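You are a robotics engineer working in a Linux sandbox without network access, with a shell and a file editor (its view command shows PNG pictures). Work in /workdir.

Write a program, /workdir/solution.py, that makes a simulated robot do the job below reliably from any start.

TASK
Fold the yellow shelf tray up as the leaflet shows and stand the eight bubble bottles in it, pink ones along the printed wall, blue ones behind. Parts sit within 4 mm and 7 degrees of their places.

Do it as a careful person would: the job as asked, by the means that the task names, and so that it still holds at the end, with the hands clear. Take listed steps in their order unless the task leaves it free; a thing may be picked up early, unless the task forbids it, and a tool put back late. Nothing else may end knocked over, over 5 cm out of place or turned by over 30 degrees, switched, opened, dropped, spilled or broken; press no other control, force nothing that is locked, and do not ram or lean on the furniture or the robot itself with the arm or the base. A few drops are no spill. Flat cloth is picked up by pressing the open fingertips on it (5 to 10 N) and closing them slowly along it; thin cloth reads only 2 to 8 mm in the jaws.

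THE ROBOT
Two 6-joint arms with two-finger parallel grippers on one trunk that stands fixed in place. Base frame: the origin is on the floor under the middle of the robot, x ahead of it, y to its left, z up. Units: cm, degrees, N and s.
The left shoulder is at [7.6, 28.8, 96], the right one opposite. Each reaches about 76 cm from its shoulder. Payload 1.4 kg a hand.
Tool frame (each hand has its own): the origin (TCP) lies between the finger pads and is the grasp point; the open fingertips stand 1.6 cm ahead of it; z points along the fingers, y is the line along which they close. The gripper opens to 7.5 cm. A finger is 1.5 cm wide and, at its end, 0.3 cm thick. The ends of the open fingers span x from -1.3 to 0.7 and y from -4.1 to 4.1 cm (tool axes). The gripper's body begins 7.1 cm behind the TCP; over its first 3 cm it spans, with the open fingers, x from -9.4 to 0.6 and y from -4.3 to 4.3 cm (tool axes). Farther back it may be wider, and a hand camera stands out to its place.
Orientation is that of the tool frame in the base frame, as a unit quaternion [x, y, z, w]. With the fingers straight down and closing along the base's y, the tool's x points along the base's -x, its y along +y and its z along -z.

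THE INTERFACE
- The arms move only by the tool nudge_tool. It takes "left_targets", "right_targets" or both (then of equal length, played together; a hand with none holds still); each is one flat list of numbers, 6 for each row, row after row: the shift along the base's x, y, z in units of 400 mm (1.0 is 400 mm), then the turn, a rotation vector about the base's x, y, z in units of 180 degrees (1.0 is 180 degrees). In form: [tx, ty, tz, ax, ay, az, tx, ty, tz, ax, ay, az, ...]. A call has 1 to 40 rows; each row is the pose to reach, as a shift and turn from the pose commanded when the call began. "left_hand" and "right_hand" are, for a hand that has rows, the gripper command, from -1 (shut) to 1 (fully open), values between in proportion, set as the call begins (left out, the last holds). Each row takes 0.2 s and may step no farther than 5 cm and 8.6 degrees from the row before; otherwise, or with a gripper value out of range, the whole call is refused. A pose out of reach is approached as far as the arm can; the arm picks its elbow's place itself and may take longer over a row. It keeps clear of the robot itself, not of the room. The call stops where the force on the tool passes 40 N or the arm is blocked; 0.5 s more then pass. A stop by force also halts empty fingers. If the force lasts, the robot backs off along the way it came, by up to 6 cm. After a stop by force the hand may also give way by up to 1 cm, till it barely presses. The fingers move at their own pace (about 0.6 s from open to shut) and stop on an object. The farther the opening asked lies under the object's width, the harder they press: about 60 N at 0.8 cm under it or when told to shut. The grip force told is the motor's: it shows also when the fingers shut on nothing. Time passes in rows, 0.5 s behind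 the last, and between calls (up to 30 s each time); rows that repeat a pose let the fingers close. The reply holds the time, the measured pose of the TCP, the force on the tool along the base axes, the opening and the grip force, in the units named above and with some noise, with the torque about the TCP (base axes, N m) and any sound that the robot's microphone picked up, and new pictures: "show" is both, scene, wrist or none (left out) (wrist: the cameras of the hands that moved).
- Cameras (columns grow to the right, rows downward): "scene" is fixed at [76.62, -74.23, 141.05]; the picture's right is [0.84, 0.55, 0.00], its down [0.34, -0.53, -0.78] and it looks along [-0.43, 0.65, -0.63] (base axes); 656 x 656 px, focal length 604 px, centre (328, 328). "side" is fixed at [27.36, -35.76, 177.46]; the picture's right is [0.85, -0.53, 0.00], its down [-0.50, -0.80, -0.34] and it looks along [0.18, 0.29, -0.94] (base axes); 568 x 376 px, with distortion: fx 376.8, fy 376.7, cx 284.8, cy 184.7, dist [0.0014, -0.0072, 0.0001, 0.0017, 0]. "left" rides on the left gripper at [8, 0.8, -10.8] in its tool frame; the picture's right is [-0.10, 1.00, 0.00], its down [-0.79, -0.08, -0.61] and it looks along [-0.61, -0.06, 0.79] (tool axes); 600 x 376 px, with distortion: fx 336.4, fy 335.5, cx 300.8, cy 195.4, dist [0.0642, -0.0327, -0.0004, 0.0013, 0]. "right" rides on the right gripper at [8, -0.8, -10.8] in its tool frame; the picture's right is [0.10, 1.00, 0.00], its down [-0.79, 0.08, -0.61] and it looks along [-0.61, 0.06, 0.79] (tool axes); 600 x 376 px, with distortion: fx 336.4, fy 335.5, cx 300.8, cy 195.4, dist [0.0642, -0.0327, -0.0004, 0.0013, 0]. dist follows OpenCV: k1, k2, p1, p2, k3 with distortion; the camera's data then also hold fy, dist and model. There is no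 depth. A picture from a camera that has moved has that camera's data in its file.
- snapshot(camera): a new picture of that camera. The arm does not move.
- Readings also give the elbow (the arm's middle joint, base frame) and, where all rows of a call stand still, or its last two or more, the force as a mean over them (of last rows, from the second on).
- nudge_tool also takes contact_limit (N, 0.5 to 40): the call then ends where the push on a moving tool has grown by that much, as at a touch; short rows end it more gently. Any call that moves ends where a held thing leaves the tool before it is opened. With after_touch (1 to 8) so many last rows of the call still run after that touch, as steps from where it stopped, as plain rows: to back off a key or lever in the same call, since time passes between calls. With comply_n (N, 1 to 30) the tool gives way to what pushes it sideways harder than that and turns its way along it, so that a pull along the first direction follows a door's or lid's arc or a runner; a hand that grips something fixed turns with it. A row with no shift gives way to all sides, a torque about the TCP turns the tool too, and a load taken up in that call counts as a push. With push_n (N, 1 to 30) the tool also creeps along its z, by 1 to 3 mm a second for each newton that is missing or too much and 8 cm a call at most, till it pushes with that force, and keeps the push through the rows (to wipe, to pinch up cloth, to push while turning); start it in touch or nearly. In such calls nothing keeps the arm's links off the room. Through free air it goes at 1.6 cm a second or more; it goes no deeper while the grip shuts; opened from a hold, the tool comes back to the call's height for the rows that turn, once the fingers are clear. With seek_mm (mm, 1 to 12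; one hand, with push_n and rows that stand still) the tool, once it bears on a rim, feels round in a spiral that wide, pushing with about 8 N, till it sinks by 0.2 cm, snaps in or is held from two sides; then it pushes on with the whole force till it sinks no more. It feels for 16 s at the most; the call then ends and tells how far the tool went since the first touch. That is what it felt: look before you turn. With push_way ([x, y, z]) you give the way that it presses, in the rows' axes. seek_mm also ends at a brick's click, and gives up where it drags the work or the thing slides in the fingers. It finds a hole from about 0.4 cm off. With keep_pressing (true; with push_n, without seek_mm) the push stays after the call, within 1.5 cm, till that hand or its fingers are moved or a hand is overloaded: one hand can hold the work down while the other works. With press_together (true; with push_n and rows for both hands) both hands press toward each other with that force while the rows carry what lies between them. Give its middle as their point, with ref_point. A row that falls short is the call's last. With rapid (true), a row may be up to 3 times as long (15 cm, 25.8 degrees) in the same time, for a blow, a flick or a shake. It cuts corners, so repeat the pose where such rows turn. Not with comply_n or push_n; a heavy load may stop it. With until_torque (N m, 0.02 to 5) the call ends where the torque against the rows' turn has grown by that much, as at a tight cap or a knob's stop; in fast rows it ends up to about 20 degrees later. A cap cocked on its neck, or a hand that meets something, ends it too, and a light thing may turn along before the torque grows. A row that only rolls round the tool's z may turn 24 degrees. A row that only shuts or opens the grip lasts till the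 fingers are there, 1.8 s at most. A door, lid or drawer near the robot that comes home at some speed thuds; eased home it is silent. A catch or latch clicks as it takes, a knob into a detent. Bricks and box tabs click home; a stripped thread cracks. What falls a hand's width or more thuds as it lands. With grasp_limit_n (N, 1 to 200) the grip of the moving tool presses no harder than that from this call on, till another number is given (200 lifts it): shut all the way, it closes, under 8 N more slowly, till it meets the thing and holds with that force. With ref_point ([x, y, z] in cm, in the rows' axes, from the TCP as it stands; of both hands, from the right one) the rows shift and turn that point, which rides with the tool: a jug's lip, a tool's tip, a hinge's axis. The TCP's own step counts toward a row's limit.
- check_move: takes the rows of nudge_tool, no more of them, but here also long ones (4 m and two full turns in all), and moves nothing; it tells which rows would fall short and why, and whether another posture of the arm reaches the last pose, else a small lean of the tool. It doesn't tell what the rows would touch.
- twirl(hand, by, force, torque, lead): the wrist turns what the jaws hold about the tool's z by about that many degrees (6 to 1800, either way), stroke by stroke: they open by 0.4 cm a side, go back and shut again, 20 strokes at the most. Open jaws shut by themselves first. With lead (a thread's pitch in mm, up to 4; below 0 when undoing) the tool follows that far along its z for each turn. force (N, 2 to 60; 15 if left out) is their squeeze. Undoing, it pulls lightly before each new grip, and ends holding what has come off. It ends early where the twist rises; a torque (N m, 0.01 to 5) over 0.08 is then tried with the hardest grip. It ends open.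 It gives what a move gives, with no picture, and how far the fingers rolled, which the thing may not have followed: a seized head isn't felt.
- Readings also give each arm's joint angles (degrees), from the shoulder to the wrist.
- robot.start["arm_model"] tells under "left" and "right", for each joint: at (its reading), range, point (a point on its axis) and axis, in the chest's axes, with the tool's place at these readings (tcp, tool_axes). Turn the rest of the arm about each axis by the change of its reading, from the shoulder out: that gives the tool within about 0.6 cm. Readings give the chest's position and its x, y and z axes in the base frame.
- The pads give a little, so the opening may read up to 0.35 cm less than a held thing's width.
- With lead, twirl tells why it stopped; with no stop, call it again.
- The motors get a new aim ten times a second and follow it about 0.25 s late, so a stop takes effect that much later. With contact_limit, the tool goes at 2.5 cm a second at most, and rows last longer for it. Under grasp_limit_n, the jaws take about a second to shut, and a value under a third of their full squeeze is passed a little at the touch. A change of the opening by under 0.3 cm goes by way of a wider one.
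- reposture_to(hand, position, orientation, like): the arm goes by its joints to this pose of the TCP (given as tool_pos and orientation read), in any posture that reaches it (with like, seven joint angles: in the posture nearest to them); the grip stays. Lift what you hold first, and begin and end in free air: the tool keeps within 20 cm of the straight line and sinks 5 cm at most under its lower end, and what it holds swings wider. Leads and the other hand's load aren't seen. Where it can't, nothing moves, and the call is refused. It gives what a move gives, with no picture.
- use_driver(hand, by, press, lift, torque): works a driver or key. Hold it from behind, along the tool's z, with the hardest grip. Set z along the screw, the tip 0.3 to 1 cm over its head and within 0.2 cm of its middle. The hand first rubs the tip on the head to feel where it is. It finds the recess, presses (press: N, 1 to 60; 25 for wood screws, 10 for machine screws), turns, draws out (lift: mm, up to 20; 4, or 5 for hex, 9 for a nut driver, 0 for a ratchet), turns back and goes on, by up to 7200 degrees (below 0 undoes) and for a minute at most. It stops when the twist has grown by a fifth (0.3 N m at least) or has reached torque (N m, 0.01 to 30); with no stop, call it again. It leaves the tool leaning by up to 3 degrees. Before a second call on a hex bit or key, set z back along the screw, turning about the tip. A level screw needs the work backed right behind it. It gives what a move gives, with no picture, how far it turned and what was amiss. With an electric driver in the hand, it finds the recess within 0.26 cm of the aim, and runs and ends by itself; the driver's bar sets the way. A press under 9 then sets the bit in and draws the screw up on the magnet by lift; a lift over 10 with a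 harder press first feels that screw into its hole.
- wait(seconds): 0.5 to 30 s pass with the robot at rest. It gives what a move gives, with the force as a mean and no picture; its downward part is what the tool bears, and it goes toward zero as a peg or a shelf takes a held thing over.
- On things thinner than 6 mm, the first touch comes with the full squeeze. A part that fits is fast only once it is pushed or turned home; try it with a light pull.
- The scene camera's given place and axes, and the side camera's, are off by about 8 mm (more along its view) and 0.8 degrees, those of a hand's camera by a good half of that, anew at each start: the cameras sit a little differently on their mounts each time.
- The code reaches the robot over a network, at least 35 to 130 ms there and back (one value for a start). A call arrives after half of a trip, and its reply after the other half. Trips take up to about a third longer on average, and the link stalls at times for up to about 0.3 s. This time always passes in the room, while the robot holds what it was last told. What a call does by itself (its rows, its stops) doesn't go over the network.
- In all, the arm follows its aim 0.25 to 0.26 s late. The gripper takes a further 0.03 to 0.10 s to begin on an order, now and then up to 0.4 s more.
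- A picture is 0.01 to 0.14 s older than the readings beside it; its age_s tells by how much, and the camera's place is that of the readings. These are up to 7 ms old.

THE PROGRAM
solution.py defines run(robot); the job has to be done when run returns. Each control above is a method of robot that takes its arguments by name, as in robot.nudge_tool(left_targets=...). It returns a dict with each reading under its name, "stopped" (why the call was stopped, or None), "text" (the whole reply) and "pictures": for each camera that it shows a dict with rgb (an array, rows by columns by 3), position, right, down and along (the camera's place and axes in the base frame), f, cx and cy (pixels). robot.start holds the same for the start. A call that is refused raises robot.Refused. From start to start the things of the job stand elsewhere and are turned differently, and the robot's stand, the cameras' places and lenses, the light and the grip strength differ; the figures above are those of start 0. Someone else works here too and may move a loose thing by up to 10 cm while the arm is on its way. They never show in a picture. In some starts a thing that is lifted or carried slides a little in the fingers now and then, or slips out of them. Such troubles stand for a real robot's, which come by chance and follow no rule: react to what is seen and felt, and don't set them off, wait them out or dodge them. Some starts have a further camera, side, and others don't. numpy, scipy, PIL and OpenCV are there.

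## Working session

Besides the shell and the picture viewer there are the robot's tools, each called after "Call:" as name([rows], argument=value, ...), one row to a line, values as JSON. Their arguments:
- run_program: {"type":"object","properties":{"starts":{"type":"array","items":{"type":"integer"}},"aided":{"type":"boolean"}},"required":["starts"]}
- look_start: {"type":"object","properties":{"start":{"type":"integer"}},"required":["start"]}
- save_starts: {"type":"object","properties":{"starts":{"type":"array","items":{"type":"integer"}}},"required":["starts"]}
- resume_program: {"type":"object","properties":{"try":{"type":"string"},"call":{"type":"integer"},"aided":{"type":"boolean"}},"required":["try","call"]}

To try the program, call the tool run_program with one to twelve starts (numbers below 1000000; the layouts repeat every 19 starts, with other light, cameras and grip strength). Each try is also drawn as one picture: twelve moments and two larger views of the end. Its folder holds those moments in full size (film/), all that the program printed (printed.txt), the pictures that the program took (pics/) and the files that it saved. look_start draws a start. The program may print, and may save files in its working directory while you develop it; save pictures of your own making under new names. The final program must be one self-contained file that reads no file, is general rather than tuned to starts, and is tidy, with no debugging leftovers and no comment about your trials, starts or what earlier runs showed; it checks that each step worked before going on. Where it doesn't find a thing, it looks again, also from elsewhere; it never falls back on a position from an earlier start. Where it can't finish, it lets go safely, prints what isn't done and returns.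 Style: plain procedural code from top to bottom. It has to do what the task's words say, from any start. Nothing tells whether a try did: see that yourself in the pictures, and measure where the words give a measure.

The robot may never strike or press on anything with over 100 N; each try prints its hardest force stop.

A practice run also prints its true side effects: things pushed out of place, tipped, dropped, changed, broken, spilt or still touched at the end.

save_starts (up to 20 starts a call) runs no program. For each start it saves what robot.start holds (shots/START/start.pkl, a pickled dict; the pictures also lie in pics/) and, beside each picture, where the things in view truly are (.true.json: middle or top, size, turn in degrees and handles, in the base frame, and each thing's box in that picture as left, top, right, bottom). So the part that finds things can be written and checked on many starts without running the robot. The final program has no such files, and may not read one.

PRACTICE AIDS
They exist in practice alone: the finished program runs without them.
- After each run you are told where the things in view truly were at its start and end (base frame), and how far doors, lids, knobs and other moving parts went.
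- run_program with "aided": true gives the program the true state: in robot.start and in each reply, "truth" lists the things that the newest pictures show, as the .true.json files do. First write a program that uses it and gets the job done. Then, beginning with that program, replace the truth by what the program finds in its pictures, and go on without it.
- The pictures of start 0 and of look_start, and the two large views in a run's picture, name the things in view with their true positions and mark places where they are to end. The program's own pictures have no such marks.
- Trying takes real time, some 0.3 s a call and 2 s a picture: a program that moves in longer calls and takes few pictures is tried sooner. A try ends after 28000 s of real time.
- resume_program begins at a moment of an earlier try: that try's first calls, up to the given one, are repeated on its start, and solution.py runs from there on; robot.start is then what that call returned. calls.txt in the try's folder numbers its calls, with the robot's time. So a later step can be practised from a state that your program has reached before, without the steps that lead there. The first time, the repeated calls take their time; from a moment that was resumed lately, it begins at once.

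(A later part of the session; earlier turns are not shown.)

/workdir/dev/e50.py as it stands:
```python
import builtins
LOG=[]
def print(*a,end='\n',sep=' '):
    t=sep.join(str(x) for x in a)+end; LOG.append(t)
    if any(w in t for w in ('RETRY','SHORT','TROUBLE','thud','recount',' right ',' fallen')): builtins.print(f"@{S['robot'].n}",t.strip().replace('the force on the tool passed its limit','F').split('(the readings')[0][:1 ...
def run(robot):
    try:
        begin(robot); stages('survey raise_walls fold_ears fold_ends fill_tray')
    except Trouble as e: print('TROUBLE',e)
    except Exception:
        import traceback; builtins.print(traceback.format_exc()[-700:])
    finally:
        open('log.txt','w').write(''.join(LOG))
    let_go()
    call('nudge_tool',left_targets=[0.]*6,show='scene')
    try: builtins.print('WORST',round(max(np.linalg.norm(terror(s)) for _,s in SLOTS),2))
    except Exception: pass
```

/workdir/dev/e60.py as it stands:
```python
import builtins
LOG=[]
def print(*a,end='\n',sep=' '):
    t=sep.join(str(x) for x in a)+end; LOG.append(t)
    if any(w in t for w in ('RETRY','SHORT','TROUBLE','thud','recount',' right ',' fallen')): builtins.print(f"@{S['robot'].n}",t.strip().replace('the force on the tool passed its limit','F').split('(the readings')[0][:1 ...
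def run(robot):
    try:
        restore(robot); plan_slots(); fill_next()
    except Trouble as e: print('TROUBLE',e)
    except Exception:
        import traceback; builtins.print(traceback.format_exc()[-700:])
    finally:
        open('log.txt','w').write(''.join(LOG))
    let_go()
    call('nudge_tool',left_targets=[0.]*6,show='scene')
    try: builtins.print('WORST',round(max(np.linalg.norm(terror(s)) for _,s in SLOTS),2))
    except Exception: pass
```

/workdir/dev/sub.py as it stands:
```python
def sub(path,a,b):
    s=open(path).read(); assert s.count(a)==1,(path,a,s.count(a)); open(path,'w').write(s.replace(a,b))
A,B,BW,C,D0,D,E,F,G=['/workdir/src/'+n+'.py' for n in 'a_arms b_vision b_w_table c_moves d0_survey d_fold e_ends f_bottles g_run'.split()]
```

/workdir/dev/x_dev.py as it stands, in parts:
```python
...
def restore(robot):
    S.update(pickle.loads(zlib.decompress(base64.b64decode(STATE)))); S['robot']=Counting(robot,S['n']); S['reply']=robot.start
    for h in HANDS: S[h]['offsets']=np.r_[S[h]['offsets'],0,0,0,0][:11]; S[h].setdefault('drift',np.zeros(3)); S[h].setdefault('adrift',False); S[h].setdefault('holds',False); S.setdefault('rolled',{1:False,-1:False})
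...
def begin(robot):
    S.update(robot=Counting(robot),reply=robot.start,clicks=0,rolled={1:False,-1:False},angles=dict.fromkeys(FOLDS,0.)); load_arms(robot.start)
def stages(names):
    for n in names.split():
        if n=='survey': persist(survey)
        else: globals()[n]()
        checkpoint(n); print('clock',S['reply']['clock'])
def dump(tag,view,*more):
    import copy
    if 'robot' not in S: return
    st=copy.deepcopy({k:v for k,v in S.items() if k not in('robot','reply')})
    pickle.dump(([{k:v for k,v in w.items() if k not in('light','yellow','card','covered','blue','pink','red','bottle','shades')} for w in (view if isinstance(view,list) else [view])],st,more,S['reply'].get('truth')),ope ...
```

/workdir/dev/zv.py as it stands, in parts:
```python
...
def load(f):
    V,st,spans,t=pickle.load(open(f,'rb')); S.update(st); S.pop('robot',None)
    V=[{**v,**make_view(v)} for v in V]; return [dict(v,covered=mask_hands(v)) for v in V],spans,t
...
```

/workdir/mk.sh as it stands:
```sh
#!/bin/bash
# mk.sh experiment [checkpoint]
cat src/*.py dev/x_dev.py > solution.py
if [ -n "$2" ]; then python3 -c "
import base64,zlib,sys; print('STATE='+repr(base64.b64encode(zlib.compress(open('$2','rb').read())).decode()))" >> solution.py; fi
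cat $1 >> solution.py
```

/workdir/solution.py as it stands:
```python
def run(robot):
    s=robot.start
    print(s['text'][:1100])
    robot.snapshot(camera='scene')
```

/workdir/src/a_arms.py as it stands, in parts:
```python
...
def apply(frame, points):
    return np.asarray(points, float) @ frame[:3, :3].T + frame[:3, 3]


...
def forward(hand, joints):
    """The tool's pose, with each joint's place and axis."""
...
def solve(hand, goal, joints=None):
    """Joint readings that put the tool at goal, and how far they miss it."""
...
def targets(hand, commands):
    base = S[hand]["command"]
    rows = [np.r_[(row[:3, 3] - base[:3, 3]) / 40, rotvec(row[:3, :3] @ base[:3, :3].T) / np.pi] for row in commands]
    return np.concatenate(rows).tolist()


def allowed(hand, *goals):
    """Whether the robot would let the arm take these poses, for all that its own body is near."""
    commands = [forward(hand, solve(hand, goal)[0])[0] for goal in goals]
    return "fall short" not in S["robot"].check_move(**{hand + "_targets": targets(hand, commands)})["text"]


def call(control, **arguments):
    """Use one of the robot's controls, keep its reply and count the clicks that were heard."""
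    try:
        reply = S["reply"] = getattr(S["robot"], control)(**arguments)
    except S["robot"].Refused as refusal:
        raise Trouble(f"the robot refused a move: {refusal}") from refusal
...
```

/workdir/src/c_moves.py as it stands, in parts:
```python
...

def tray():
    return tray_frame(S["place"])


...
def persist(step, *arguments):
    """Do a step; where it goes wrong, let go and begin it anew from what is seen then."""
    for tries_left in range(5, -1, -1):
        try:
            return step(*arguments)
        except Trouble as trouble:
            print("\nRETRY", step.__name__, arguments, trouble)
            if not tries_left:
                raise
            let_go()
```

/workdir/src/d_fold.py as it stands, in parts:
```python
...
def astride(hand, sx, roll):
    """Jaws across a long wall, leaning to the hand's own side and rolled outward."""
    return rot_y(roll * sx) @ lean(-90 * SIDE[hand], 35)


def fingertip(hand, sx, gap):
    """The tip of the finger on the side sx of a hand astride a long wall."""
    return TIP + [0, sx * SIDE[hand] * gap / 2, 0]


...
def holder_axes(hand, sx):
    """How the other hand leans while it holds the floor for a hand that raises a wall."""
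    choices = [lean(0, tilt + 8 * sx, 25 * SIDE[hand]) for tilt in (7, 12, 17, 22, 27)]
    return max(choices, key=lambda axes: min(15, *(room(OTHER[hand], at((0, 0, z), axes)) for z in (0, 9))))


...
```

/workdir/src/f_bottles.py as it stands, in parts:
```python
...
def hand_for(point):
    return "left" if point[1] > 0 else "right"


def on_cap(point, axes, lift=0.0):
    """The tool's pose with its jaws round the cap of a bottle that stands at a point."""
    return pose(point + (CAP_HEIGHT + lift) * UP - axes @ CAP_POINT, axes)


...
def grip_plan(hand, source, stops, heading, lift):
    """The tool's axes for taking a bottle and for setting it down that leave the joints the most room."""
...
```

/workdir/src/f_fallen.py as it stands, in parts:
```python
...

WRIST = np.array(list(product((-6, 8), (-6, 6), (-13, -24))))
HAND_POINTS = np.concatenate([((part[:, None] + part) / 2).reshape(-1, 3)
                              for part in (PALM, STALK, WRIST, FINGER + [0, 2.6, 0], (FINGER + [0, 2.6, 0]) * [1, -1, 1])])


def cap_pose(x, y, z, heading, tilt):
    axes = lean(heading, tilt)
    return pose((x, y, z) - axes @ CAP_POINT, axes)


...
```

View /workdir/runs/136_start226/pics/934_scene.png

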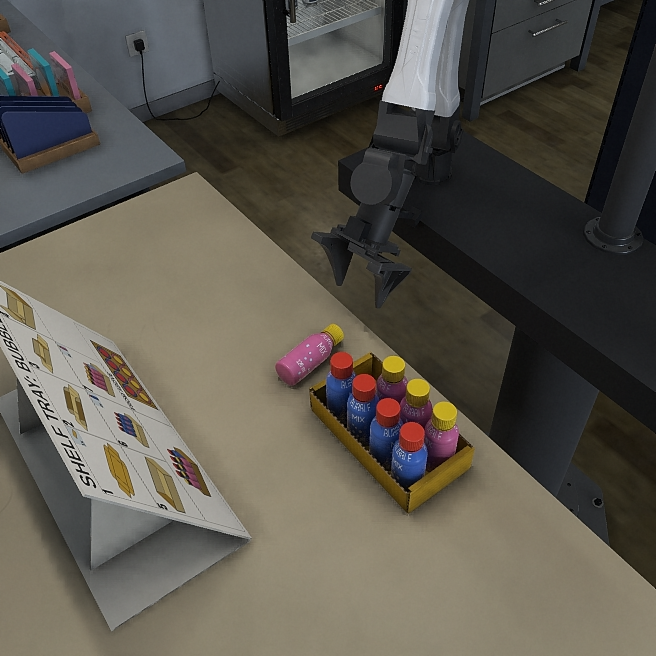

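```bash
cd /workdir && grep -l "robot's body" runs/*/log.txt runs/*/printed.txt 2>/dev/null; grep -h "STOP" runs/1[23]*/log.txt | grep -o "([a-z' ]*on [a-z' ]*)" | sort | uniq -c; grep -h "SHORT" runs/1[23]*/log.txt | cut -c1-260 | tail -8; cat runs/136_start226/pics/934_scene.json | head -40 | tr -d '\n '; python3 - <<'EOF'
import json,numpy as np
c=json.load(open('/workdir/runs/136_start226/pics/934_scene.json'))
c=c.get('camera',c)
P,R,D,A=[np.array(c[k]) for k in('position','right','down','along')]
def ray(u,v): return A+R*(u-c['cx'])/c['f']+D*(v-c['cy'])/c['f']
for z in (86,88,90,92):
    print(z,[ (P+ray(u,v)*(z-P[2])/ray(u,v)[2]).round(1)[:2].tolist() for u,v in((338,161),(656,362),(466,135),(656,245))])
for x in (13,14,15,16):
    print('x',x,[ (P+ray(u,v)*(x-P[0])/ray(u,v)[0]).round(1)[1:].tolist() for u,v in((338,161),(339,190),(656,362),(656,412))])
EOF
```

```text
runs/130_start211/log.txt
runs/135_start226/log.txt
runs/025_start12/printed.txt
runs/063_start12/printed.txt
runs/092_start5/printed.txt
runs/093_start5/printed.txt
runs/126_start32/printed.txt
runs/130_start211/printed.txt
runs/136_start226/printed.txt
      1 (hand on the robot's body)
  SHORT call 172 ['left hand out of reach, approached as far as the arm can: row 16 (row 16: the arm would meet the other arm; short by 1.3 cm and 1.0 degrees)']
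  SHORT call 197 ["right hand out of reach, approached as far as the arm can: row 4 (row 4: the arm can't take that pose from this posture; short by 0.4 cm and 0.0 degrees)"]
  SHORT call 173 ["left hand out of reach, approached as far as the arm can: row 13 (row 13: the arm can't take that pose from this posture; short by 0.4 cm and 0.0 degrees)"]
  SHORT call 175 ['right hand out of reach, approached as far as the arm can: row 5 (row 5: joint 3, 4 at its end (1 is at the shoulder); short by 2.9 cm and 1.0 degrees)']
  SHORT call 718 ["right hand out of reach, approached as far as the arm can: row 1 (row 1: the arm would meet the robot's body; short by 0.5 cm and 0.0 degrees)"]
{"position":[83.0,44.06,158.43],"right":[-0.7948,0.6069,0.0],"down":[0.4363,0.5714,-0.6951],"along":[-0.4218,-0.5525,-0.7189],"f":720.7,"cx":328.0,"cy":328.0,"age_s":0.122}86 [[13.7, -43.8], [9.5, 20.0], [-10.9, -36.1], [-11.5, 5.3]]
88 [[15.6, -41.4], [11.5, 20.7], [-8.3, -33.8], [-8.9, 6.3]]
90 [[17.5, -38.9], [13.5, 21.4], [-5.7, -31.6], [-6.3, 7.4]]
92 [[19.4, -36.5], [15.6, 22.0], [-3.1, -29.4], [-3.7, 8.5]]
x 13 [[-44.6, 85.3], [-44.2, 79.2], [21.2, 89.5], [24.0, 82.0]]
x 14 [[-43.4, 86.3], [-43.0, 80.3], [21.5, 90.4], [24.3, 83.1]]
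x 15 [[-42.1, 87.4], [-41.7, 81.5], [21.8, 91.4], [24.6, 84.2]]
x 16 [[-40.8, 88.4], [-40.4, 82.6], [22.2, 92.4], [24.9, 85.3]]
```

```bash
cd /workdir && python3 - <<'EOF'
exec(open('dev/sub.py').read())
sub(A,'''def allowed(hand, *goals):
    """Whether the robot would let the arm take these poses, for all that its own body is near."""
    commands = [forward(hand, solve(hand, goal)[0])[0] for goal in goals]
    return "fall short" not in S["robot"].check_move(**{hand + "_targets": targets(hand, commands)})["text"]


''','')
hp='''WRIST = np.array(list(product((-6, 8), (-6, 6), (-13, -24))))
HAND_POINTS = np.concatenate([((part[:, None] + part) / 2).reshape(-1, 3)
                              for part in (PALM, STALK, WRIST, FINGER + [0, 2.6, 0], (FINGER + [0, 2.6, 0]) * [1, -1, 1])])


'''
sub(F.replace('f_bottles','f_fallen'),hp,'')
sub(C,'''def tray():
''','''BEAM_FRONT, BEAM_TOP = 16.5, 90.5
'''+hp+'''def allowed(hand, *goals):
    """Whether the hand keeps off the beam that carries the arms at these poses, and the robot would let it take them."""
    points = np.concatenate([apply(goal, HAND_POINTS) for goal in goals])
    if ((points[:, 0] < BEAM_FRONT) & (points[:, 2] < BEAM_TOP)).any():
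        return False
    commands = [forward(hand, solve(hand, goal)[0])[0] for goal in goals]
    return "fall short" not in S["robot"].check_move(**{hand + "_targets": targets(hand, commands)})["text"]


def tray():
''')
sub(C,"range(5, -1, -1)","range(7, -1, -1)")
EOF
cat > /tmp/p.py <<'EOF'
import glob,pickle,sys
exec(''.join(open(f).read() for f in sorted(glob.glob('/workdir/src/*.py'))))
np.set_printoptions(suppress=True,precision=1,linewidth=200)
def beam(g):
    p=apply(g,HAND_POINTS); return np.maximum(p[:,0]-BEAM_FRONT,p[:,2]-BEAM_TOP).min()
class R:
    def check_move(s,**k): return {'text':''}
seen=set()
for f in sorted(glob.glob('/workdir/runs/13[0235]_*/ck_survey.pkl')):
    lay=int(f.split('start')[1].split('/')[0])%19
    if lay in seen: continue
    seen.add(lay)
    S.clear(); S.update(pickle.load(open(f,'rb'))); S['robot']=R()
    out=[]
    for hand in HANDS:
        for sx in (-1,1):
            y=5.5*SIDE[hand]
            poses = [at((sx * 8, y, 8), astride(hand, sx, 5)), at((sx * 11, y, 0), astride(hand, sx, 10), fingertip(hand, sx, 7.2)), at((sx * 4.5, y, 0.2), astride(hand, sx, -21), fingertip(hand, -sx, 6))]
            out.append(min(beam(g) for g in poses))
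    b=min(S['bottles'],key=lambda b:b['at'][0]); h=hand_for(b['at'])
    near,far=grip_plan(h,b['at'],[np.array([39,14*SIDE[h],74.])],0,6.3)
    hold=[beam(at((0,0,0),holder_axes(h,sx))) for h in HANDS for sx in (-1,1)]
    print(lay,S['place'],'walls',np.array(out),'holder',np.array(hold),'bottle',b['at'][:2],'tilt',round(np.degrees(np.arccos(-near[2,2]))),round(beam(on_cap(b['at'],near)),1))
EOF
python3 /tmp/p.py; grep -h "^left \|^right " runs/135_start233/log.txt | head -4
```

```text
10 [48.7  4.8  4.7] walls [13.4 23.8 15.8 26.3] holder [22.2 18.9 22.4 18. ] bottle [36.3 26. ] tilt 15 6.1
11 [ 43.5  -1.8 -15.2] walls [13.7 23.9  4.4 15.9] holder [15.8 10.6 18.7 15.1] bottle [31.2 29.6] tilt 15 2.4
12 [41.4  6.4 -6. ] walls [ 8.9 19.3  5.9 16.3] holder [14.9 10.6 16.  11.8] bottle [30.8 37.3] tilt 15 1.9
13 [36.4  2.9 -6.2] walls [ 4.4 14.4  0.9 11.2] holder [ 9.9  5.7 11.   6.8] bottle [21.5 28.8] tilt 15 0.6
14 [36.6  7.5 12.3] walls [-0.4  9.9  6.1 16.2] holder [11.6  7.7  9.3  4.4] bottle [ 26.4 -20.2] tilt 15 0.6
15 [50.6 -2.9 -7.2] walls [18.4 28.8 14.7 25.2] holder [23.9 19.7 23.1 21.1] bottle [35.9 19.8] tilt 15 5.9
16 [ 37.6  -3.1 -24.2] walls [ 9.2 20.5 -2.5  6.4] holder [ 8.   3.1 13.7 10.7] bottle [31.8 24.2] tilt 15 2.9
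17 [ 51.9 -10.2   0.9] walls [17.5 28.  18.  28.4] holder [25.  21.7 19.9 19.5] bottle [38.1 32. ] tilt 15 8.0
18 [ 38.  -10.6  20.4] walls [-1.   8.4  9.1 19.9] holder [13.7 10.4  9.3  4.1] bottle [ 31.9 -53.2] tilt 15 4.3
0 [ 43.4  -1.9 -18.4] walls [14.2 24.7  3.2 14.5] holder [15.1  9.9 18.9 15.5] bottle [ 36.  -38.9] tilt 15 5.9
1 [ 44.7  -2.  -19.4] walls [15.6 26.3  4.1 15.4] holder [16.1 11.  19.4 16.9] bottle [36.4 18. ] tilt 15 6.4
2 [ 35.8   9.8 -10.8] walls [ 4.9 15.  -0.4  9.4] holder [ 8.6  3.9 10.7  6.7] bottle [24.1 26.3] tilt 15 0.6
3 [48.1 -2.7 12.7] walls [ 9.9 21.3 17.6 27.8] holder [22.2 19.3 20.7 15.8] bottle [36.2 13.7] tilt 15 6.7
4 [48.7  7.3 24.9] walls [ 6.4 17.2 20.3 31.6] holder [20.5 20.1 19.  14. ] bottle [36.8 35.7] tilt 15 6.6
5 [31.   4.7 -8.6] walls [-0.2  9.6 -4.3  5.7] holder [4.1 0.8 5.7 2.3] bottle [19.7 18.8] tilt 15 0.6
6 [40.9 -8.6 -3.8] walls [ 7.7 18.2  6.1 16.2] holder [14.6 10.2 15.3 10.9] bottle [30.7 32.4] tilt 15 1.8
7 [38.1 13.  24.1] walls [-2.   6.9  9.6 21. ] holder [12.6 11.2  8.5  3.5] bottle [27.  35.6] tilt 15 0.6
8 [46.4  6.7 31.3] walls [ 2.4 12.6 19.1 29.8] holder [19.6 19.3 15.5 10.8] bottle [ 31.8 -22.2] tilt 15 2.9
9 [48.8  0.2 14.3] walls [10.1 21.7 18.8 29. ] holder [22.2 20.3 21.3 16.2] bottle [35.5 29. ] tilt 15 5.4
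left -1 17 [41. -4. 17.] [3. 3. 3. 3. 3.] 20.0
left 1 41 [41. -4. 17.] [3. 3. 3. 3. 3.] 20.4
right -1 31 [ 36.   4. -17.] [3. 3. 3. 3. 2.] -0.6
right 1 43 [ 37.   4. -17.] [3. 3. 3. 3. 3.] 20.8
```

```bash
cd /workdir && sed -i 's/p=apply(g,HAND_POINTS)/p=apply(g,HAND_POINTS[:128])/' /tmp/p.py && python3 /tmp/p.py | awk '{print}' | cut -c1-75 | grep -- "walls.*\-[0-9]\|walls \[ [01]\.\| [01]\.[0-9] " ; for s in 223 225 227 230 233 235; do d=$(ls -d runs/13[35]_start$s|tail -1); echo $((s%19)) $(grep -h "^left \|^right " $d/log.txt | head -4 | awk '{print $1,$2,$NF";"}'); done
```

```text
5 [31.   4.7 -8.6] walls [ 0.6 12.3 -1.2 10.8] holder [4.1 0.8 5.7 2.3] bot
9 [48.8  0.2 14.3] walls [15.6 28.2 19.2 30.7] holder [22.2 20.9 21.3 18.1]
14 left -1 20.9; left 1 20.9; right -1 20.3; right 1 20.3;
16 left -1 19.9; left 1 13.0; right -1 20.7; right 1 20.2;
18 left -1 13.2; left 1 17.2; right -1 17.4; right 1 17.7;
2 left -1 20.3; left 1 20.3; right -1 20.8; right 1 20.8;
5 left -1 20.0; left 1 20.4; right -1 -0.6; right 1 20.8;
7 left -1 18.7; left 1 20.7; right -1 20.0; right 1 12.7;grep: warning: stray \ before -
```

```bash
cd /workdir && python3 - <<'EOF'
exec(open('dev/sub.py').read())
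hp='''WRIST = np.array(list(product((-6, 8), (-6, 6), (-13, -24))))
HAND_POINTS = np.concatenate([((part[:, None] + part) / 2).reshape(-1, 3)
                              for part in (PALM, STALK, WRIST, FINGER + [0, 2.6, 0], (FINGER + [0, 2.6, 0]) * [1, -1, 1])])


'''
sub(C,hp,'\n\n')
sub(C,"np.concatenate([apply(goal, HAND_POINTS) for goal in goals])","np.concatenate([apply(goal, part) for goal in goals for part in (PALM, STALK)])")
sub('src/f_fallen.py','def cap_pose(',hp+'def cap_pose(')
EOF
sed -n 1,20p src/c_moves.py; sed -n 1,14p src/f_fallen.py; ls runs/135_start226/recount*; cat dev/e57.py | head -50
```

```text
# ---------------------------------------------------------------- moves in the tray's frame

BEAM_FRONT, BEAM_TOP = 16.5, 90.5


def allowed(hand, *goals):
    """Whether the hand keeps off the beam that carries the arms at these poses, and the robot would let it take them."""
    points = np.concatenate([apply(goal, part) for goal in goals for part in (PALM, STALK)])
    if ((points[:, 0] < BEAM_FRONT) & (points[:, 2] < BEAM_TOP)).any():
        return False
    commands = [forward(hand, solve(hand, goal)[0])[0] for goal in goals]
    return "fall short" not in S["robot"].check_move(**{hand + "_targets": targets(hand, commands)})["text"]


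def tray():
    return tray_frame(S["place"])




# ---------------------------------------------------------------- fallen bottles

WRIST = np.array(list(product((-6, 8), (-6, 6), (-13, -24))))
HAND_POINTS = np.concatenate([((part[:, None] + part) / 2).reshape(-1, 3)
                              for part in (PALM, STALK, WRIST, FINGER + [0, 2.6, 0], (FINGER + [0, 2.6, 0]) * [1, -1, 1])])


def cap_pose(x, y, z, heading, tilt):
    axes = lean(heading, tilt)
    return pose((x, y, z) - axes @ CAP_POINT, axes)


runs/135_start226/recount_858.pkl
runs/135_start226/recount_894.pkl
runs/135_start226/recount_933.pkl
def knock(hand,b,heading):
    d=rot_z(heading)[:,0]; axes=lean(0,5)
    P=lambda s,z: pose(b['at']+s*d+z*UP-axes@TIP,axes)
    travel(hand,P(-4.5,16),level=18,gap=0); go(hand,P(-4.5,10.3),step=1.5); go(hand,P(3.5,10.3),step=1.0); rise(hand,8)
def tb(): return [(t['centre'],t['tilt']) for t in S['reply'].get('truth',[]) if 'bottle' in t['name'] and t['tilt']>3]
@guard
def run(robot):
    begin(robot); persist(survey); rng=np.random.default_rng(int(S['place'][0]*100))
    for hand in HANDS*2:
        for _ in range(999):
            b=S['bottles'][rng.integers(len(S['bottles']))]
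            h=rng.uniform(0,360); ends=b['at']+np.outer([6,10,15],rot_z(h)[:,0])
            if hand_for(b['at'])==hand and 24<reach(hand,b['at'])<44 and spacing(ends,others(b)).min()>5 and clearance(ends).min()>4 and spacing(b['at']-4.5*rot_z(h)[:,0],others(b))>7: break
        else: continue
        knock(hand,b,h); print('\nknocked',hand,b['colour'],b['at'][:2],round(h),end='')
        persist(recount_bottles); print(len(S['bottles']),tb())
```

```bash
cd /workdir && python3 - <<'EOF'
import pickle
v,st,more,tr=pickle.load(open('runs/135_start226/recount_858.pkl','rb')); st['n']=858
pickle.dump(st,open('/tmp/ck858.pkl','wb'))
s=open('dev/e50.py').read()
s=s.replace("begin(robot); stages('survey raise_walls fold_ears fold_ends fill_tray')","restore(robot); persist(fill_next)")
open('dev/e60.py','w').write(s)
EOF
./mk.sh dev/e60.py /tmp/ck858.pkl
```

```text
(no output)
```

Call:
resume_program(try="runs/135_start226", call=858, aided=true)

```text
start 226: the program ran to its end; ended at 1707 s after 181 calls; force stops 0; side effects: none; picture: runs/137_start226/film.png
truly, at the start (base frame, cm): yellow shelf tray middle [51.9, -10.3, 74.1], turned -89.0 degrees; small bubble bottle middle [42.8, 19.6, 79.9], turned 73.0 degrees; small bubble bottle middle [41.8, -38.3, 79.9], turned 18.0 degrees; small bubble bottle middle [37.8, 31.7, 79.9], turned 5.0 degrees; small bubble bottle middle [46.4, -52.6, 79.9], turned 73.0 degrees; small bubble bottle middle [49.1, -38.1, 79.9], turned -24.0 degrees; small bubble bottle middle [60.8, 14.3, 79.9], turned -23.0 degrees; small bubble bottle middle [62.7, -47.3, 79.9], turned 112.0 degrees; small bubble bottle middle [44.7, 26.9, 79.9], turned 32.0 degrees; yellow shelf tray right front ear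 middle [44.3, -23.0, 74.1], turned to 0.0 degrees (shut 90.0, open 0.0); yellow shelf tray right inner wall middle [52.2, -28.8, 74.1], turned to -0.0 degrees (shut 90.0, open 0.0); yellow shelf tray right wall top middle [52.1, -26.1, 74.1], turned to -0.0 degrees (shut 90.0, open 0.0); yellow shelf tray right outer wall middle [52.1, -23.3, 74.1], turned to 0.0 degrees (shut 90.0, open 0.0); yellow shelf tray front wall middle [43.9, -10.4, 74.1], turned to -0.0 degrees (shut 90.0, open 0.0); yellow shelf tray right back ear middle [59.8, -22.7, 74.1], turned to -0.0 degrees (shut 90.0, open 0.0); yellow shelf tray back wall middle [59.8, -10.1, 74.1], turned to -0.0 degrees (shut 90.0, open 0.0)
truly, at the end (base frame, cm): yellow shelf tray middle [42.1, 1.7, 74.1], turned -90.0 degrees; small bubble bottle middle [44.7, 4.2, 80.2], turned 88.0 degrees; small bubble bottle middle [44.6, -0.8, 80.2], turned 32.0 degrees; small bubble bottle middle [44.8, 8.8, 80.2], turned 1.0 degrees; small bubble bottle middle [44.5, -5.6, 80.2], turned 103.0 degrees; small bubble bottle middle [39.5, -0.8, 80.2], turned -13.0 degrees; small bubble bottle middle [39.5, 8.9, 80.2], turned -8.0 degrees; small bubble bottle middle [39.7, -5.6, 80.2], turned 157.0 degrees; small bubble bottle middle [39.6, 4.1, 80.2], turned 36.0 degrees; yellow shelf tray left wall top middle [42.1, 11.9, 79.0], turned to 92.3 degrees (shut 90.0, open 0.0); yellow shelf tray left front ear middle [38.9, 11.9, 76.5], turned to 89.4 degrees (shut 90.0, open 0.0); yellow shelf tray left outer wall middle [42.1, 12.2, 76.6], turned to 89.4 degrees (shut 90.0, open 0.0); yellow shelf tray left inner wall middle [42.1, 11.5, 76.6], turned to 86.8 degrees (shut 90.0, open 0.0); yellow shelf tray right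 wall top middle [42.1, -8.6, 79.0], turned to 92.4 degrees (shut 90.0, open 0.0); yellow shelf tray right front ear middle [39.0, -8.6, 76.5], turned to 89.4 degrees (shut 90.0, open 0.0); yellow shelf tray left back ear middle [45.3, 11.9, 76.6], turned to 89.4 degrees (shut 90.0, open 0.0)
truly, parts that move: yellow shelf tray right front ear turns from 90 (shut) to 0 (open) degrees: 0 at the start, -17.1 to 151 on the way, 89.4 at the end; yellow shelf tray right inner wall turns from 90 (shut) to 0 (open) degrees: -0 at the start, -0 to 111.7 on the way, 86.8 at the end; yellow shelf tray right wall top turns from 90 (shut) to 0 (open) degrees: -0 at the start, -0.1 to 96.2 on the way, 92.4 at the end; yellow shelf tray right outer wall turns from 90 (shut) to 0 (open) degrees: 0 at the start, 0 to 90.5 on the way, 89.4 at the end; yellow shelf tray front wall turns from 90 (shut) to 0 (open) degrees: -0 at the start, -0 to 144.2 on the way, 88.5 at the end; yellow shelf tray right back ear turns from 90 (shut) to 0 (open) degrees: -0 at the start, -22.9 to 142.4 on the way, 89.4 at the end; yellow shelf tray back wall turns from 90 (shut) to 0 (open) degrees: -0 at the start, -0 to 146.4 on the way, 86.2 at the end; yellow shelf tray left inner wall turns from 90 (shut) to 0 (open) degrees: -0 at the start, -0.1 to 107.7 on the way, 86.8 at the end
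@878 recount {'blue': 0, 'pink': 1}
@878 fallen 3.4 118 [ 42.31 -16.38  75.89] [-0.98 -0.2  -0.01]
@884 fallen 4.2 169 [ 42.27 -16.38  76.27] [-0.98 -0.19 -0.03]
@885 right -1.7 [ 0.  0. -1.] 5.0 [ 40.46 -19.87  76.45] [-0.01  0.03 -1.  ]
@919 recount {'blue': 0, 'pink': 1}
@919 fallen 4.2 188 [ 42.69 -24.86  75.97] [-0.27  0.96 -0.02]
@925 fallen 6.2 250 [ 42.63 -24.83  76.18] [-0.28  0.96 -0.  ]
@926 right -1.9 [ 0.  0. -1.] 5.0 [ 41.5  -30.65  76.45] [ 0.  0. -1.]
@959 recount {'blue': 0, 'pink': 1}
@959 fallen 3.4 129 [ 41.15 -35.53  76.06] [0.03 1.   0.  ]
@965 fallen 5.2 208 [ 41.07 -35.63  76.26] [ 0.05  1.   -0.02]
@966 right -2.4 [-0.03 -0.64 -0.77] 5.0 [ 39.94 -41.67  85.04] [ 0.25  0.74 -0.62]
@1002 recount {'blue': 0, 'pink': 0}
WORST 0.18
```

```bash
cd /workdir && python3 mkfinal.py good_v2_untested.py && ./mk.sh dev/e50.py
```

```text
unused globals ['run']
long lines [] 2015
```

Call:
run_program(starts=[3001,3002,3003,3004,3005,3006,3007,3008,3009,3010], aided=true)

```text
start 3001: the program ran to its end; ended at 1491 s after 896 calls; force stops 0; side effects: none; picture: runs/138_start3001/film.png
truly, at the start (base frame, cm): yellow shelf tray middle [37.7, -10.1, 74.1], turned -69.0 degrees; small bubble bottle middle [37.6, 20.0, 79.9], turned -171.0 degrees; small bubble bottle middle [35.7, -40.1, 79.9], turned 20.0 degrees; small bubble bottle middle [33.1, 29.6, 79.9], turned 43.0 degrees; small bubble bottle middle [32.1, -52.9, 79.9], turned 39.0 degrees; small bubble bottle middle [57.5, -33.6, 79.9], turned 7.0 degrees; small bubble bottle middle [50.0, 17.3, 79.9], turned -33.0 degrees; small bubble bottle middle [43.8, -41.3, 79.9], turned 14.0 degrees; small bubble bottle middle [48.4, 30.6, 79.9], turned 125.0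 degrees; yellow shelf tray right front ear middle [35.0, -24.6, 74.1], turned to 0.0 degrees (shut 90.0, open 0.0); yellow shelf tray right outer wall middle [42.4, -22.2, 74.1], turned to 0.0 degrees (shut 90.0, open 0.0); yellow shelf tray front wall middle [30.4, -12.9, 74.1], turned to -0.0 degrees (shut 90.0, open 0.0); yellow shelf tray right wall top middle [43.5, -24.8, 74.1], turned to -0.0 degrees (shut 90.0, open 0.0); yellow shelf tray right inner wall middle [44.4, -27.3, 74.1], turned to -0.0 degrees (shut 90.0, open 0.0); yellow shelf tray right back ear middle [49.5, -19.0, 74.1], turned to -0.0 degrees (shut 90.0, open 0.0); yellow shelf tray back wall middle [45.1, -7.2, 74.1], turned to -0.0 degrees (shut 90.0, open 0.0)
truly, at the end (base frame, cm): yellow shelf tray middle [37.4, 2.2, 74.1], turned -89.0 degrees; small bubble bottle middle [40.0, 4.6, 80.2], turned -155.0 degrees; small bubble bottle middle [40.0, -0.2, 80.2], turned 41.0 degrees; small bubble bottle middle [39.8, 9.3, 80.2], turned 43.0 degrees; small bubble bottle middle [40.0, -5.0, 80.2], turned 81.0 degrees; small bubble bottle middle [34.8, -0.5, 80.2], turned 11.0 degrees; small bubble bottle middle [34.9, 4.6, 80.2], turned -17.0 degrees; small bubble bottle middle [34.9, -5.0, 80.2], turned 33.0 degrees; small bubble bottle middle [34.6, 9.5, 80.2], turned 125.0 degrees; yellow shelf tray left wall top middle [37.2, 12.4, 79.0], turned to 90.8 degrees (shut 90.0, open 0.0); yellow shelf tray left front ear middle [34.0, 12.4, 76.5], turned to 89.4 degrees (shut 90.0, open 0.0); yellow shelf tray left outer wall middle [37.2, 12.8, 76.6], turned to 89.4 degrees (shut 90.0, open 0.0); yellow shelf tray left inner wall middle [37.2, 12.0, 76.6], turned to 88.4 degrees (shut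 90.0, open 0.0); yellow shelf tray left back ear middle [40.5, 12.5, 76.6], turned to 89.4 degrees (shut 90.0, open 0.0); yellow shelf tray right wall top middle [37.5, -8.0, 79.0], turned to 91.5 degrees (shut 90.0, open 0.0); yellow shelf tray right front ear middle [34.3, -8.1, 76.5], turned to 89.4 degrees (shut 90.0, open 0.0)
truly, parts that move: yellow shelf tray right front ear turns from 90 (shut) to 0 (open) degrees: 0 at the start, -1.3 to 146.9 on the way, 89.4 at the end; yellow shelf tray right outer wall turns from 90 (shut) to 0 (open) degrees: 0 at the start, 0 to 90.5 on the way, 89.4 at the end; yellow shelf tray front wall turns from 90 (shut) to 0 (open) degrees: -0 at the start, -0 to 143.3 on the way, 88.3 at the end; yellow shelf tray right wall top turns from 90 (shut) to 0 (open) degrees: -0 at the start, -0 to 98.6 on the way, 91.5 at the end; yellow shelf tray right inner wall turns from 90 (shut) to 0 (open) degrees: -0 at the start, -0 to 110.6 on the way, 87.7 at the end; yellow shelf tray right back ear turns from 90 (shut) to 0 (open) degrees: -0 at the start, -9.2 to 146.7 on the way, 89.4 at the end; yellow shelf tray back wall turns from 90 (shut) to 0 (open) degrees: -0 at the start, -0 to 145.9 on the way, 86 at the end; yellow shelf tray left inner wall turns from 90 (shut) to 0 (open) degrees: -0 at the start, -0 to 109.7 on the way, 88.4 at the end
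WORST 0.27

start 3002: the program ran to its end; ended at 1469 s after 846 calls; force stops 0; side effects: none; picture: runs/138_start3002/film.png
truly, at the start (base frame, cm): yellow shelf tray middle [44.0, -1.8, 74.1], turned -108.0 degrees; small bubble bottle middle [41.3, 25.5, 79.9], turned 4.0 degrees; small bubble bottle middle [42.9, -30.2, 79.9], turned 167.0 degrees; small bubble bottle middle [44.5, 34.3, 79.9], turned 35.0 degrees; small bubble bottle middle [36.6, -38.7, 79.9], turned 72.0 degrees; small bubble bottle middle [56.8, -29.0, 79.9], turned 7.0 degrees; small bubble bottle middle [49.6, 22.2, 79.9], turned -28.0 degrees; small bubble bottle middle [58.8, -42.8, 79.9], turned 13.0 degrees; small bubble bottle middle [63.6, 21.7, 79.9], turned 69.0 degrees; yellow shelf tray right inner wall middle [38.2, -19.4, 74.1], turned to -0.0 degrees (shut 90.0, open 0.0); yellow shelf tray right wall top middle [39.0, -16.8, 74.1], turned to -0.0 degrees (shut 90.0, open 0.0); yellow shelf tray left inner wall middle [49.8, 15.8, 74.1], turned to -0.0 degrees (shut 90.0, open 0.0); yellow shelf tray left front ear middle [40.6, 12.5, 74.1], turned to -0.0 degrees (shut 90.0, open 0.0); sign holder middle [50.6, 84.0, 75.0], turned 0.0 degrees; yellow shelf tray right outer wall middle [39.9, -14.2, 74.1], turned to 0.0 degrees (shut 90.0, open 0.0); yellow shelf tray right front ear middle [32.7, -11.3, 74.1], turned to 0.0 degrees (shut 90.0, open 0.0)
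truly, at the end (base frame, cm): yellow shelf tray middle [42.7, 1.8, 74.1], turned -90.0 degrees; small bubble bottle middle [45.2, 9.0, 80.2], turned 10.0 degrees; small bubble bottle middle [45.3, -0.5, 80.2], turned 168.0 degrees; small bubble bottle middle [45.3, 4.3, 80.2], turned 27.0 degrees; small bubble bottle middle [45.3, -5.3, 80.2], turned 87.0 degrees; small bubble bottle middle [40.3, -0.6, 80.2], turned 10.0 degrees; small bubble bottle middle [40.2, 9.0, 80.2], turned -18.0 degrees; small bubble bottle middle [40.2, -5.3, 80.2], turned 28.0 degrees; small bubble bottle middle [40.2, 4.4, 80.2], turned 76.0 degrees; yellow shelf tray left wall top middle [42.7, 12.1, 79.0], turned to 93.2 degrees (shut 90.0, open 0.0); yellow shelf tray left front ear middle [39.5, 12.0, 76.5], turned to 89.4 degrees (shut 90.0, open 0.0); yellow shelf tray left outer wall middle [42.7, 12.4, 76.6], turned to 89.4 degrees (shut 90.0, open 0.0); yellow shelf tray left inner wall middle [42.7, 11.7, 76.6], turned to 86.0 degrees (shut 90.0, open 0.0); yellow shelf tray right wall top middle [42.7, -8.4, 79.0], turned to 92.3 degrees (shut 90.0, open 0.0); yellow shelf tray right front ear middle [39.5, -8.4, 76.5], turned to 89.4 degrees (shut 90.0, open 0.0); yellow shelf tray left back ear middle [45.9, 12.0, 76.6], turned to 89.4 degrees (shut 90.0, open 0.0)
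truly, parts that move: yellow shelf tray right inner wall turns from 90 (shut) to 0 (open) degrees: -0 at the start, -0 to 109.9 on the way, 86.8 at the end; yellow shelf tray right wall top turns from 90 (shut) to 0 (open) degrees: -0 at the start, -0 to 96.9 on the way, 92.3 at the end; yellow shelf tray left inner wall turns from 90 (shut) to 0 (open) degrees: -0 at the start, -0 to 110.3 on the way, 86 at the end; yellow shelf tray left front ear turns from 90 (shut) to 0 (open) degrees: -0 at the start, -17.2 to 145.6 on the way, 89.4 at the end; yellow shelf tray right outer wall turns from 90 (shut) to 0 (open) degrees: 0 at the start, 0 to 90.5 on the way, 89.4 at the end; yellow shelf tray right front ear turns from 90 (shut) to 0 (open) degrees: 0 at the start, -6 to 152.9 on the way, 89.4 at the end; yellow shelf tray right back ear turns from 90 (shut) to 0 (open) degrees: -0 at the start, -10.1 to 146 on the way, 89.4 at the end; yellow shelf tray front wall turns from 90 (shut) to 0 (open) degrees: -0 at the start, -0 to 144.2 on the way, 88.8 at the end
WORST 0.21

start 3003: the program ran to its end; ended at 1599 s after 924 calls; force stops 0; side effects: none; picture: runs/138_start3003/film.png
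truly, at the start (base frame, cm): yellow shelf tray middle [44.5, -2.1, 74.1], turned -109.0 degrees; small bubble bottle middle [36.2, 18.0, 79.9], turned 18.0 degrees; small bubble bottle middle [37.3, -36.8, 79.9], turned 17.0 degrees; small bubble bottle middle [40.6, 32.6, 79.9], turned -108.0 degrees; small bubble bottle middle [42.5, -44.1, 79.9], turned 63.0 degrees; small bubble bottle middle [47.4, -34.2, 79.9], turned 60.0 degrees; small bubble bottle middle [54.5, 26.1, 79.9], turned -2.0 degrees; small bubble bottle middle [59.7, -33.3, 79.9], turned 111.0 degrees; small bubble bottle middle [64.0, 30.8, 79.9], turned 67.0 degrees; yellow shelf tray right front ear middle [33.0, -11.3, 74.1], turned to 0.0 degrees (shut 90.0, open 0.0); yellow shelf tray right inner wall middle [38.4, -19.6, 74.1], turned to -0.0 degrees (shut 90.0, open 0.0); yellow shelf tray right wall top middle [39.3, -17.0, 74.1], turned to -0.0 degrees (shut 90.0, open 0.0); yellow shelf tray right outer wall middle [40.2, -14.4, 74.1], turned to 0.0 degrees (shut 90.0, open 0.0); yellow shelf tray right back ear middle [47.7, -16.5, 74.1], turned to -0.0 degrees (shut 90.0, open 0.0); yellow shelf tray front wall middle [37.1, 0.5, 74.1], turned to -0.0 degrees (shut 90.0, open 0.0); yellow shelf tray back wall middle [52.0, -4.7, 74.1], turned to -0.0 degrees (shut 90.0, open 0.0)
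truly, at the end (base frame, cm): yellow shelf tray middle [41.9, 1.7, 74.1], turned -90.0 degrees; small bubble bottle middle [44.5, 8.9, 80.2], turned 40.0 degrees; small bubble bottle middle [44.5, -0.7, 80.2], turned 30.0 degrees; small bubble bottle middle [44.5, 4.0, 80.2], turned -113.0 degrees; small bubble bottle middle [44.4, -5.4, 80.2], turned 85.0 degrees; small bubble bottle middle [39.4, -0.7, 80.2], turned 67.0 degrees; small bubble bottle middle [39.3, 4.2, 80.2], turned 1.0 degrees; small bubble bottle middle [39.5, -5.4, 80.2], turned 114.0 degrees; small bubble bottle middle [39.2, 8.7, 80.2], turned 64.0 degrees; yellow shelf tray left wall top middle [41.9, 11.9, 79.1], turned to 88.1 degrees (shut 90.0, open 0.0); yellow shelf tray left front ear middle [38.7, 11.9, 76.5], turned to 89.4 degrees (shut 90.0, open 0.0); yellow shelf tray left outer wall middle [41.9, 12.3, 76.6], turned to 89.4 degrees (shut 90.0, open 0.0); yellow shelf tray left inner wall middle [41.9, 11.5, 76.7], turned to 91.1 degrees (shut 90.0, open 0.0); yellow shelf tray right wall top middle [41.9, -8.5, 79.1], turned to 88.7 degrees (shut 90.0, open 0.0); yellow shelf tray left back ear middle [45.1, 11.9, 76.5], turned to 89.4 degrees (shut 90.0, open 0.0); yellow shelf tray right front ear middle [38.7, -8.5, 76.5], turned to 89.4 degrees (shut 90.0, open 0.0)
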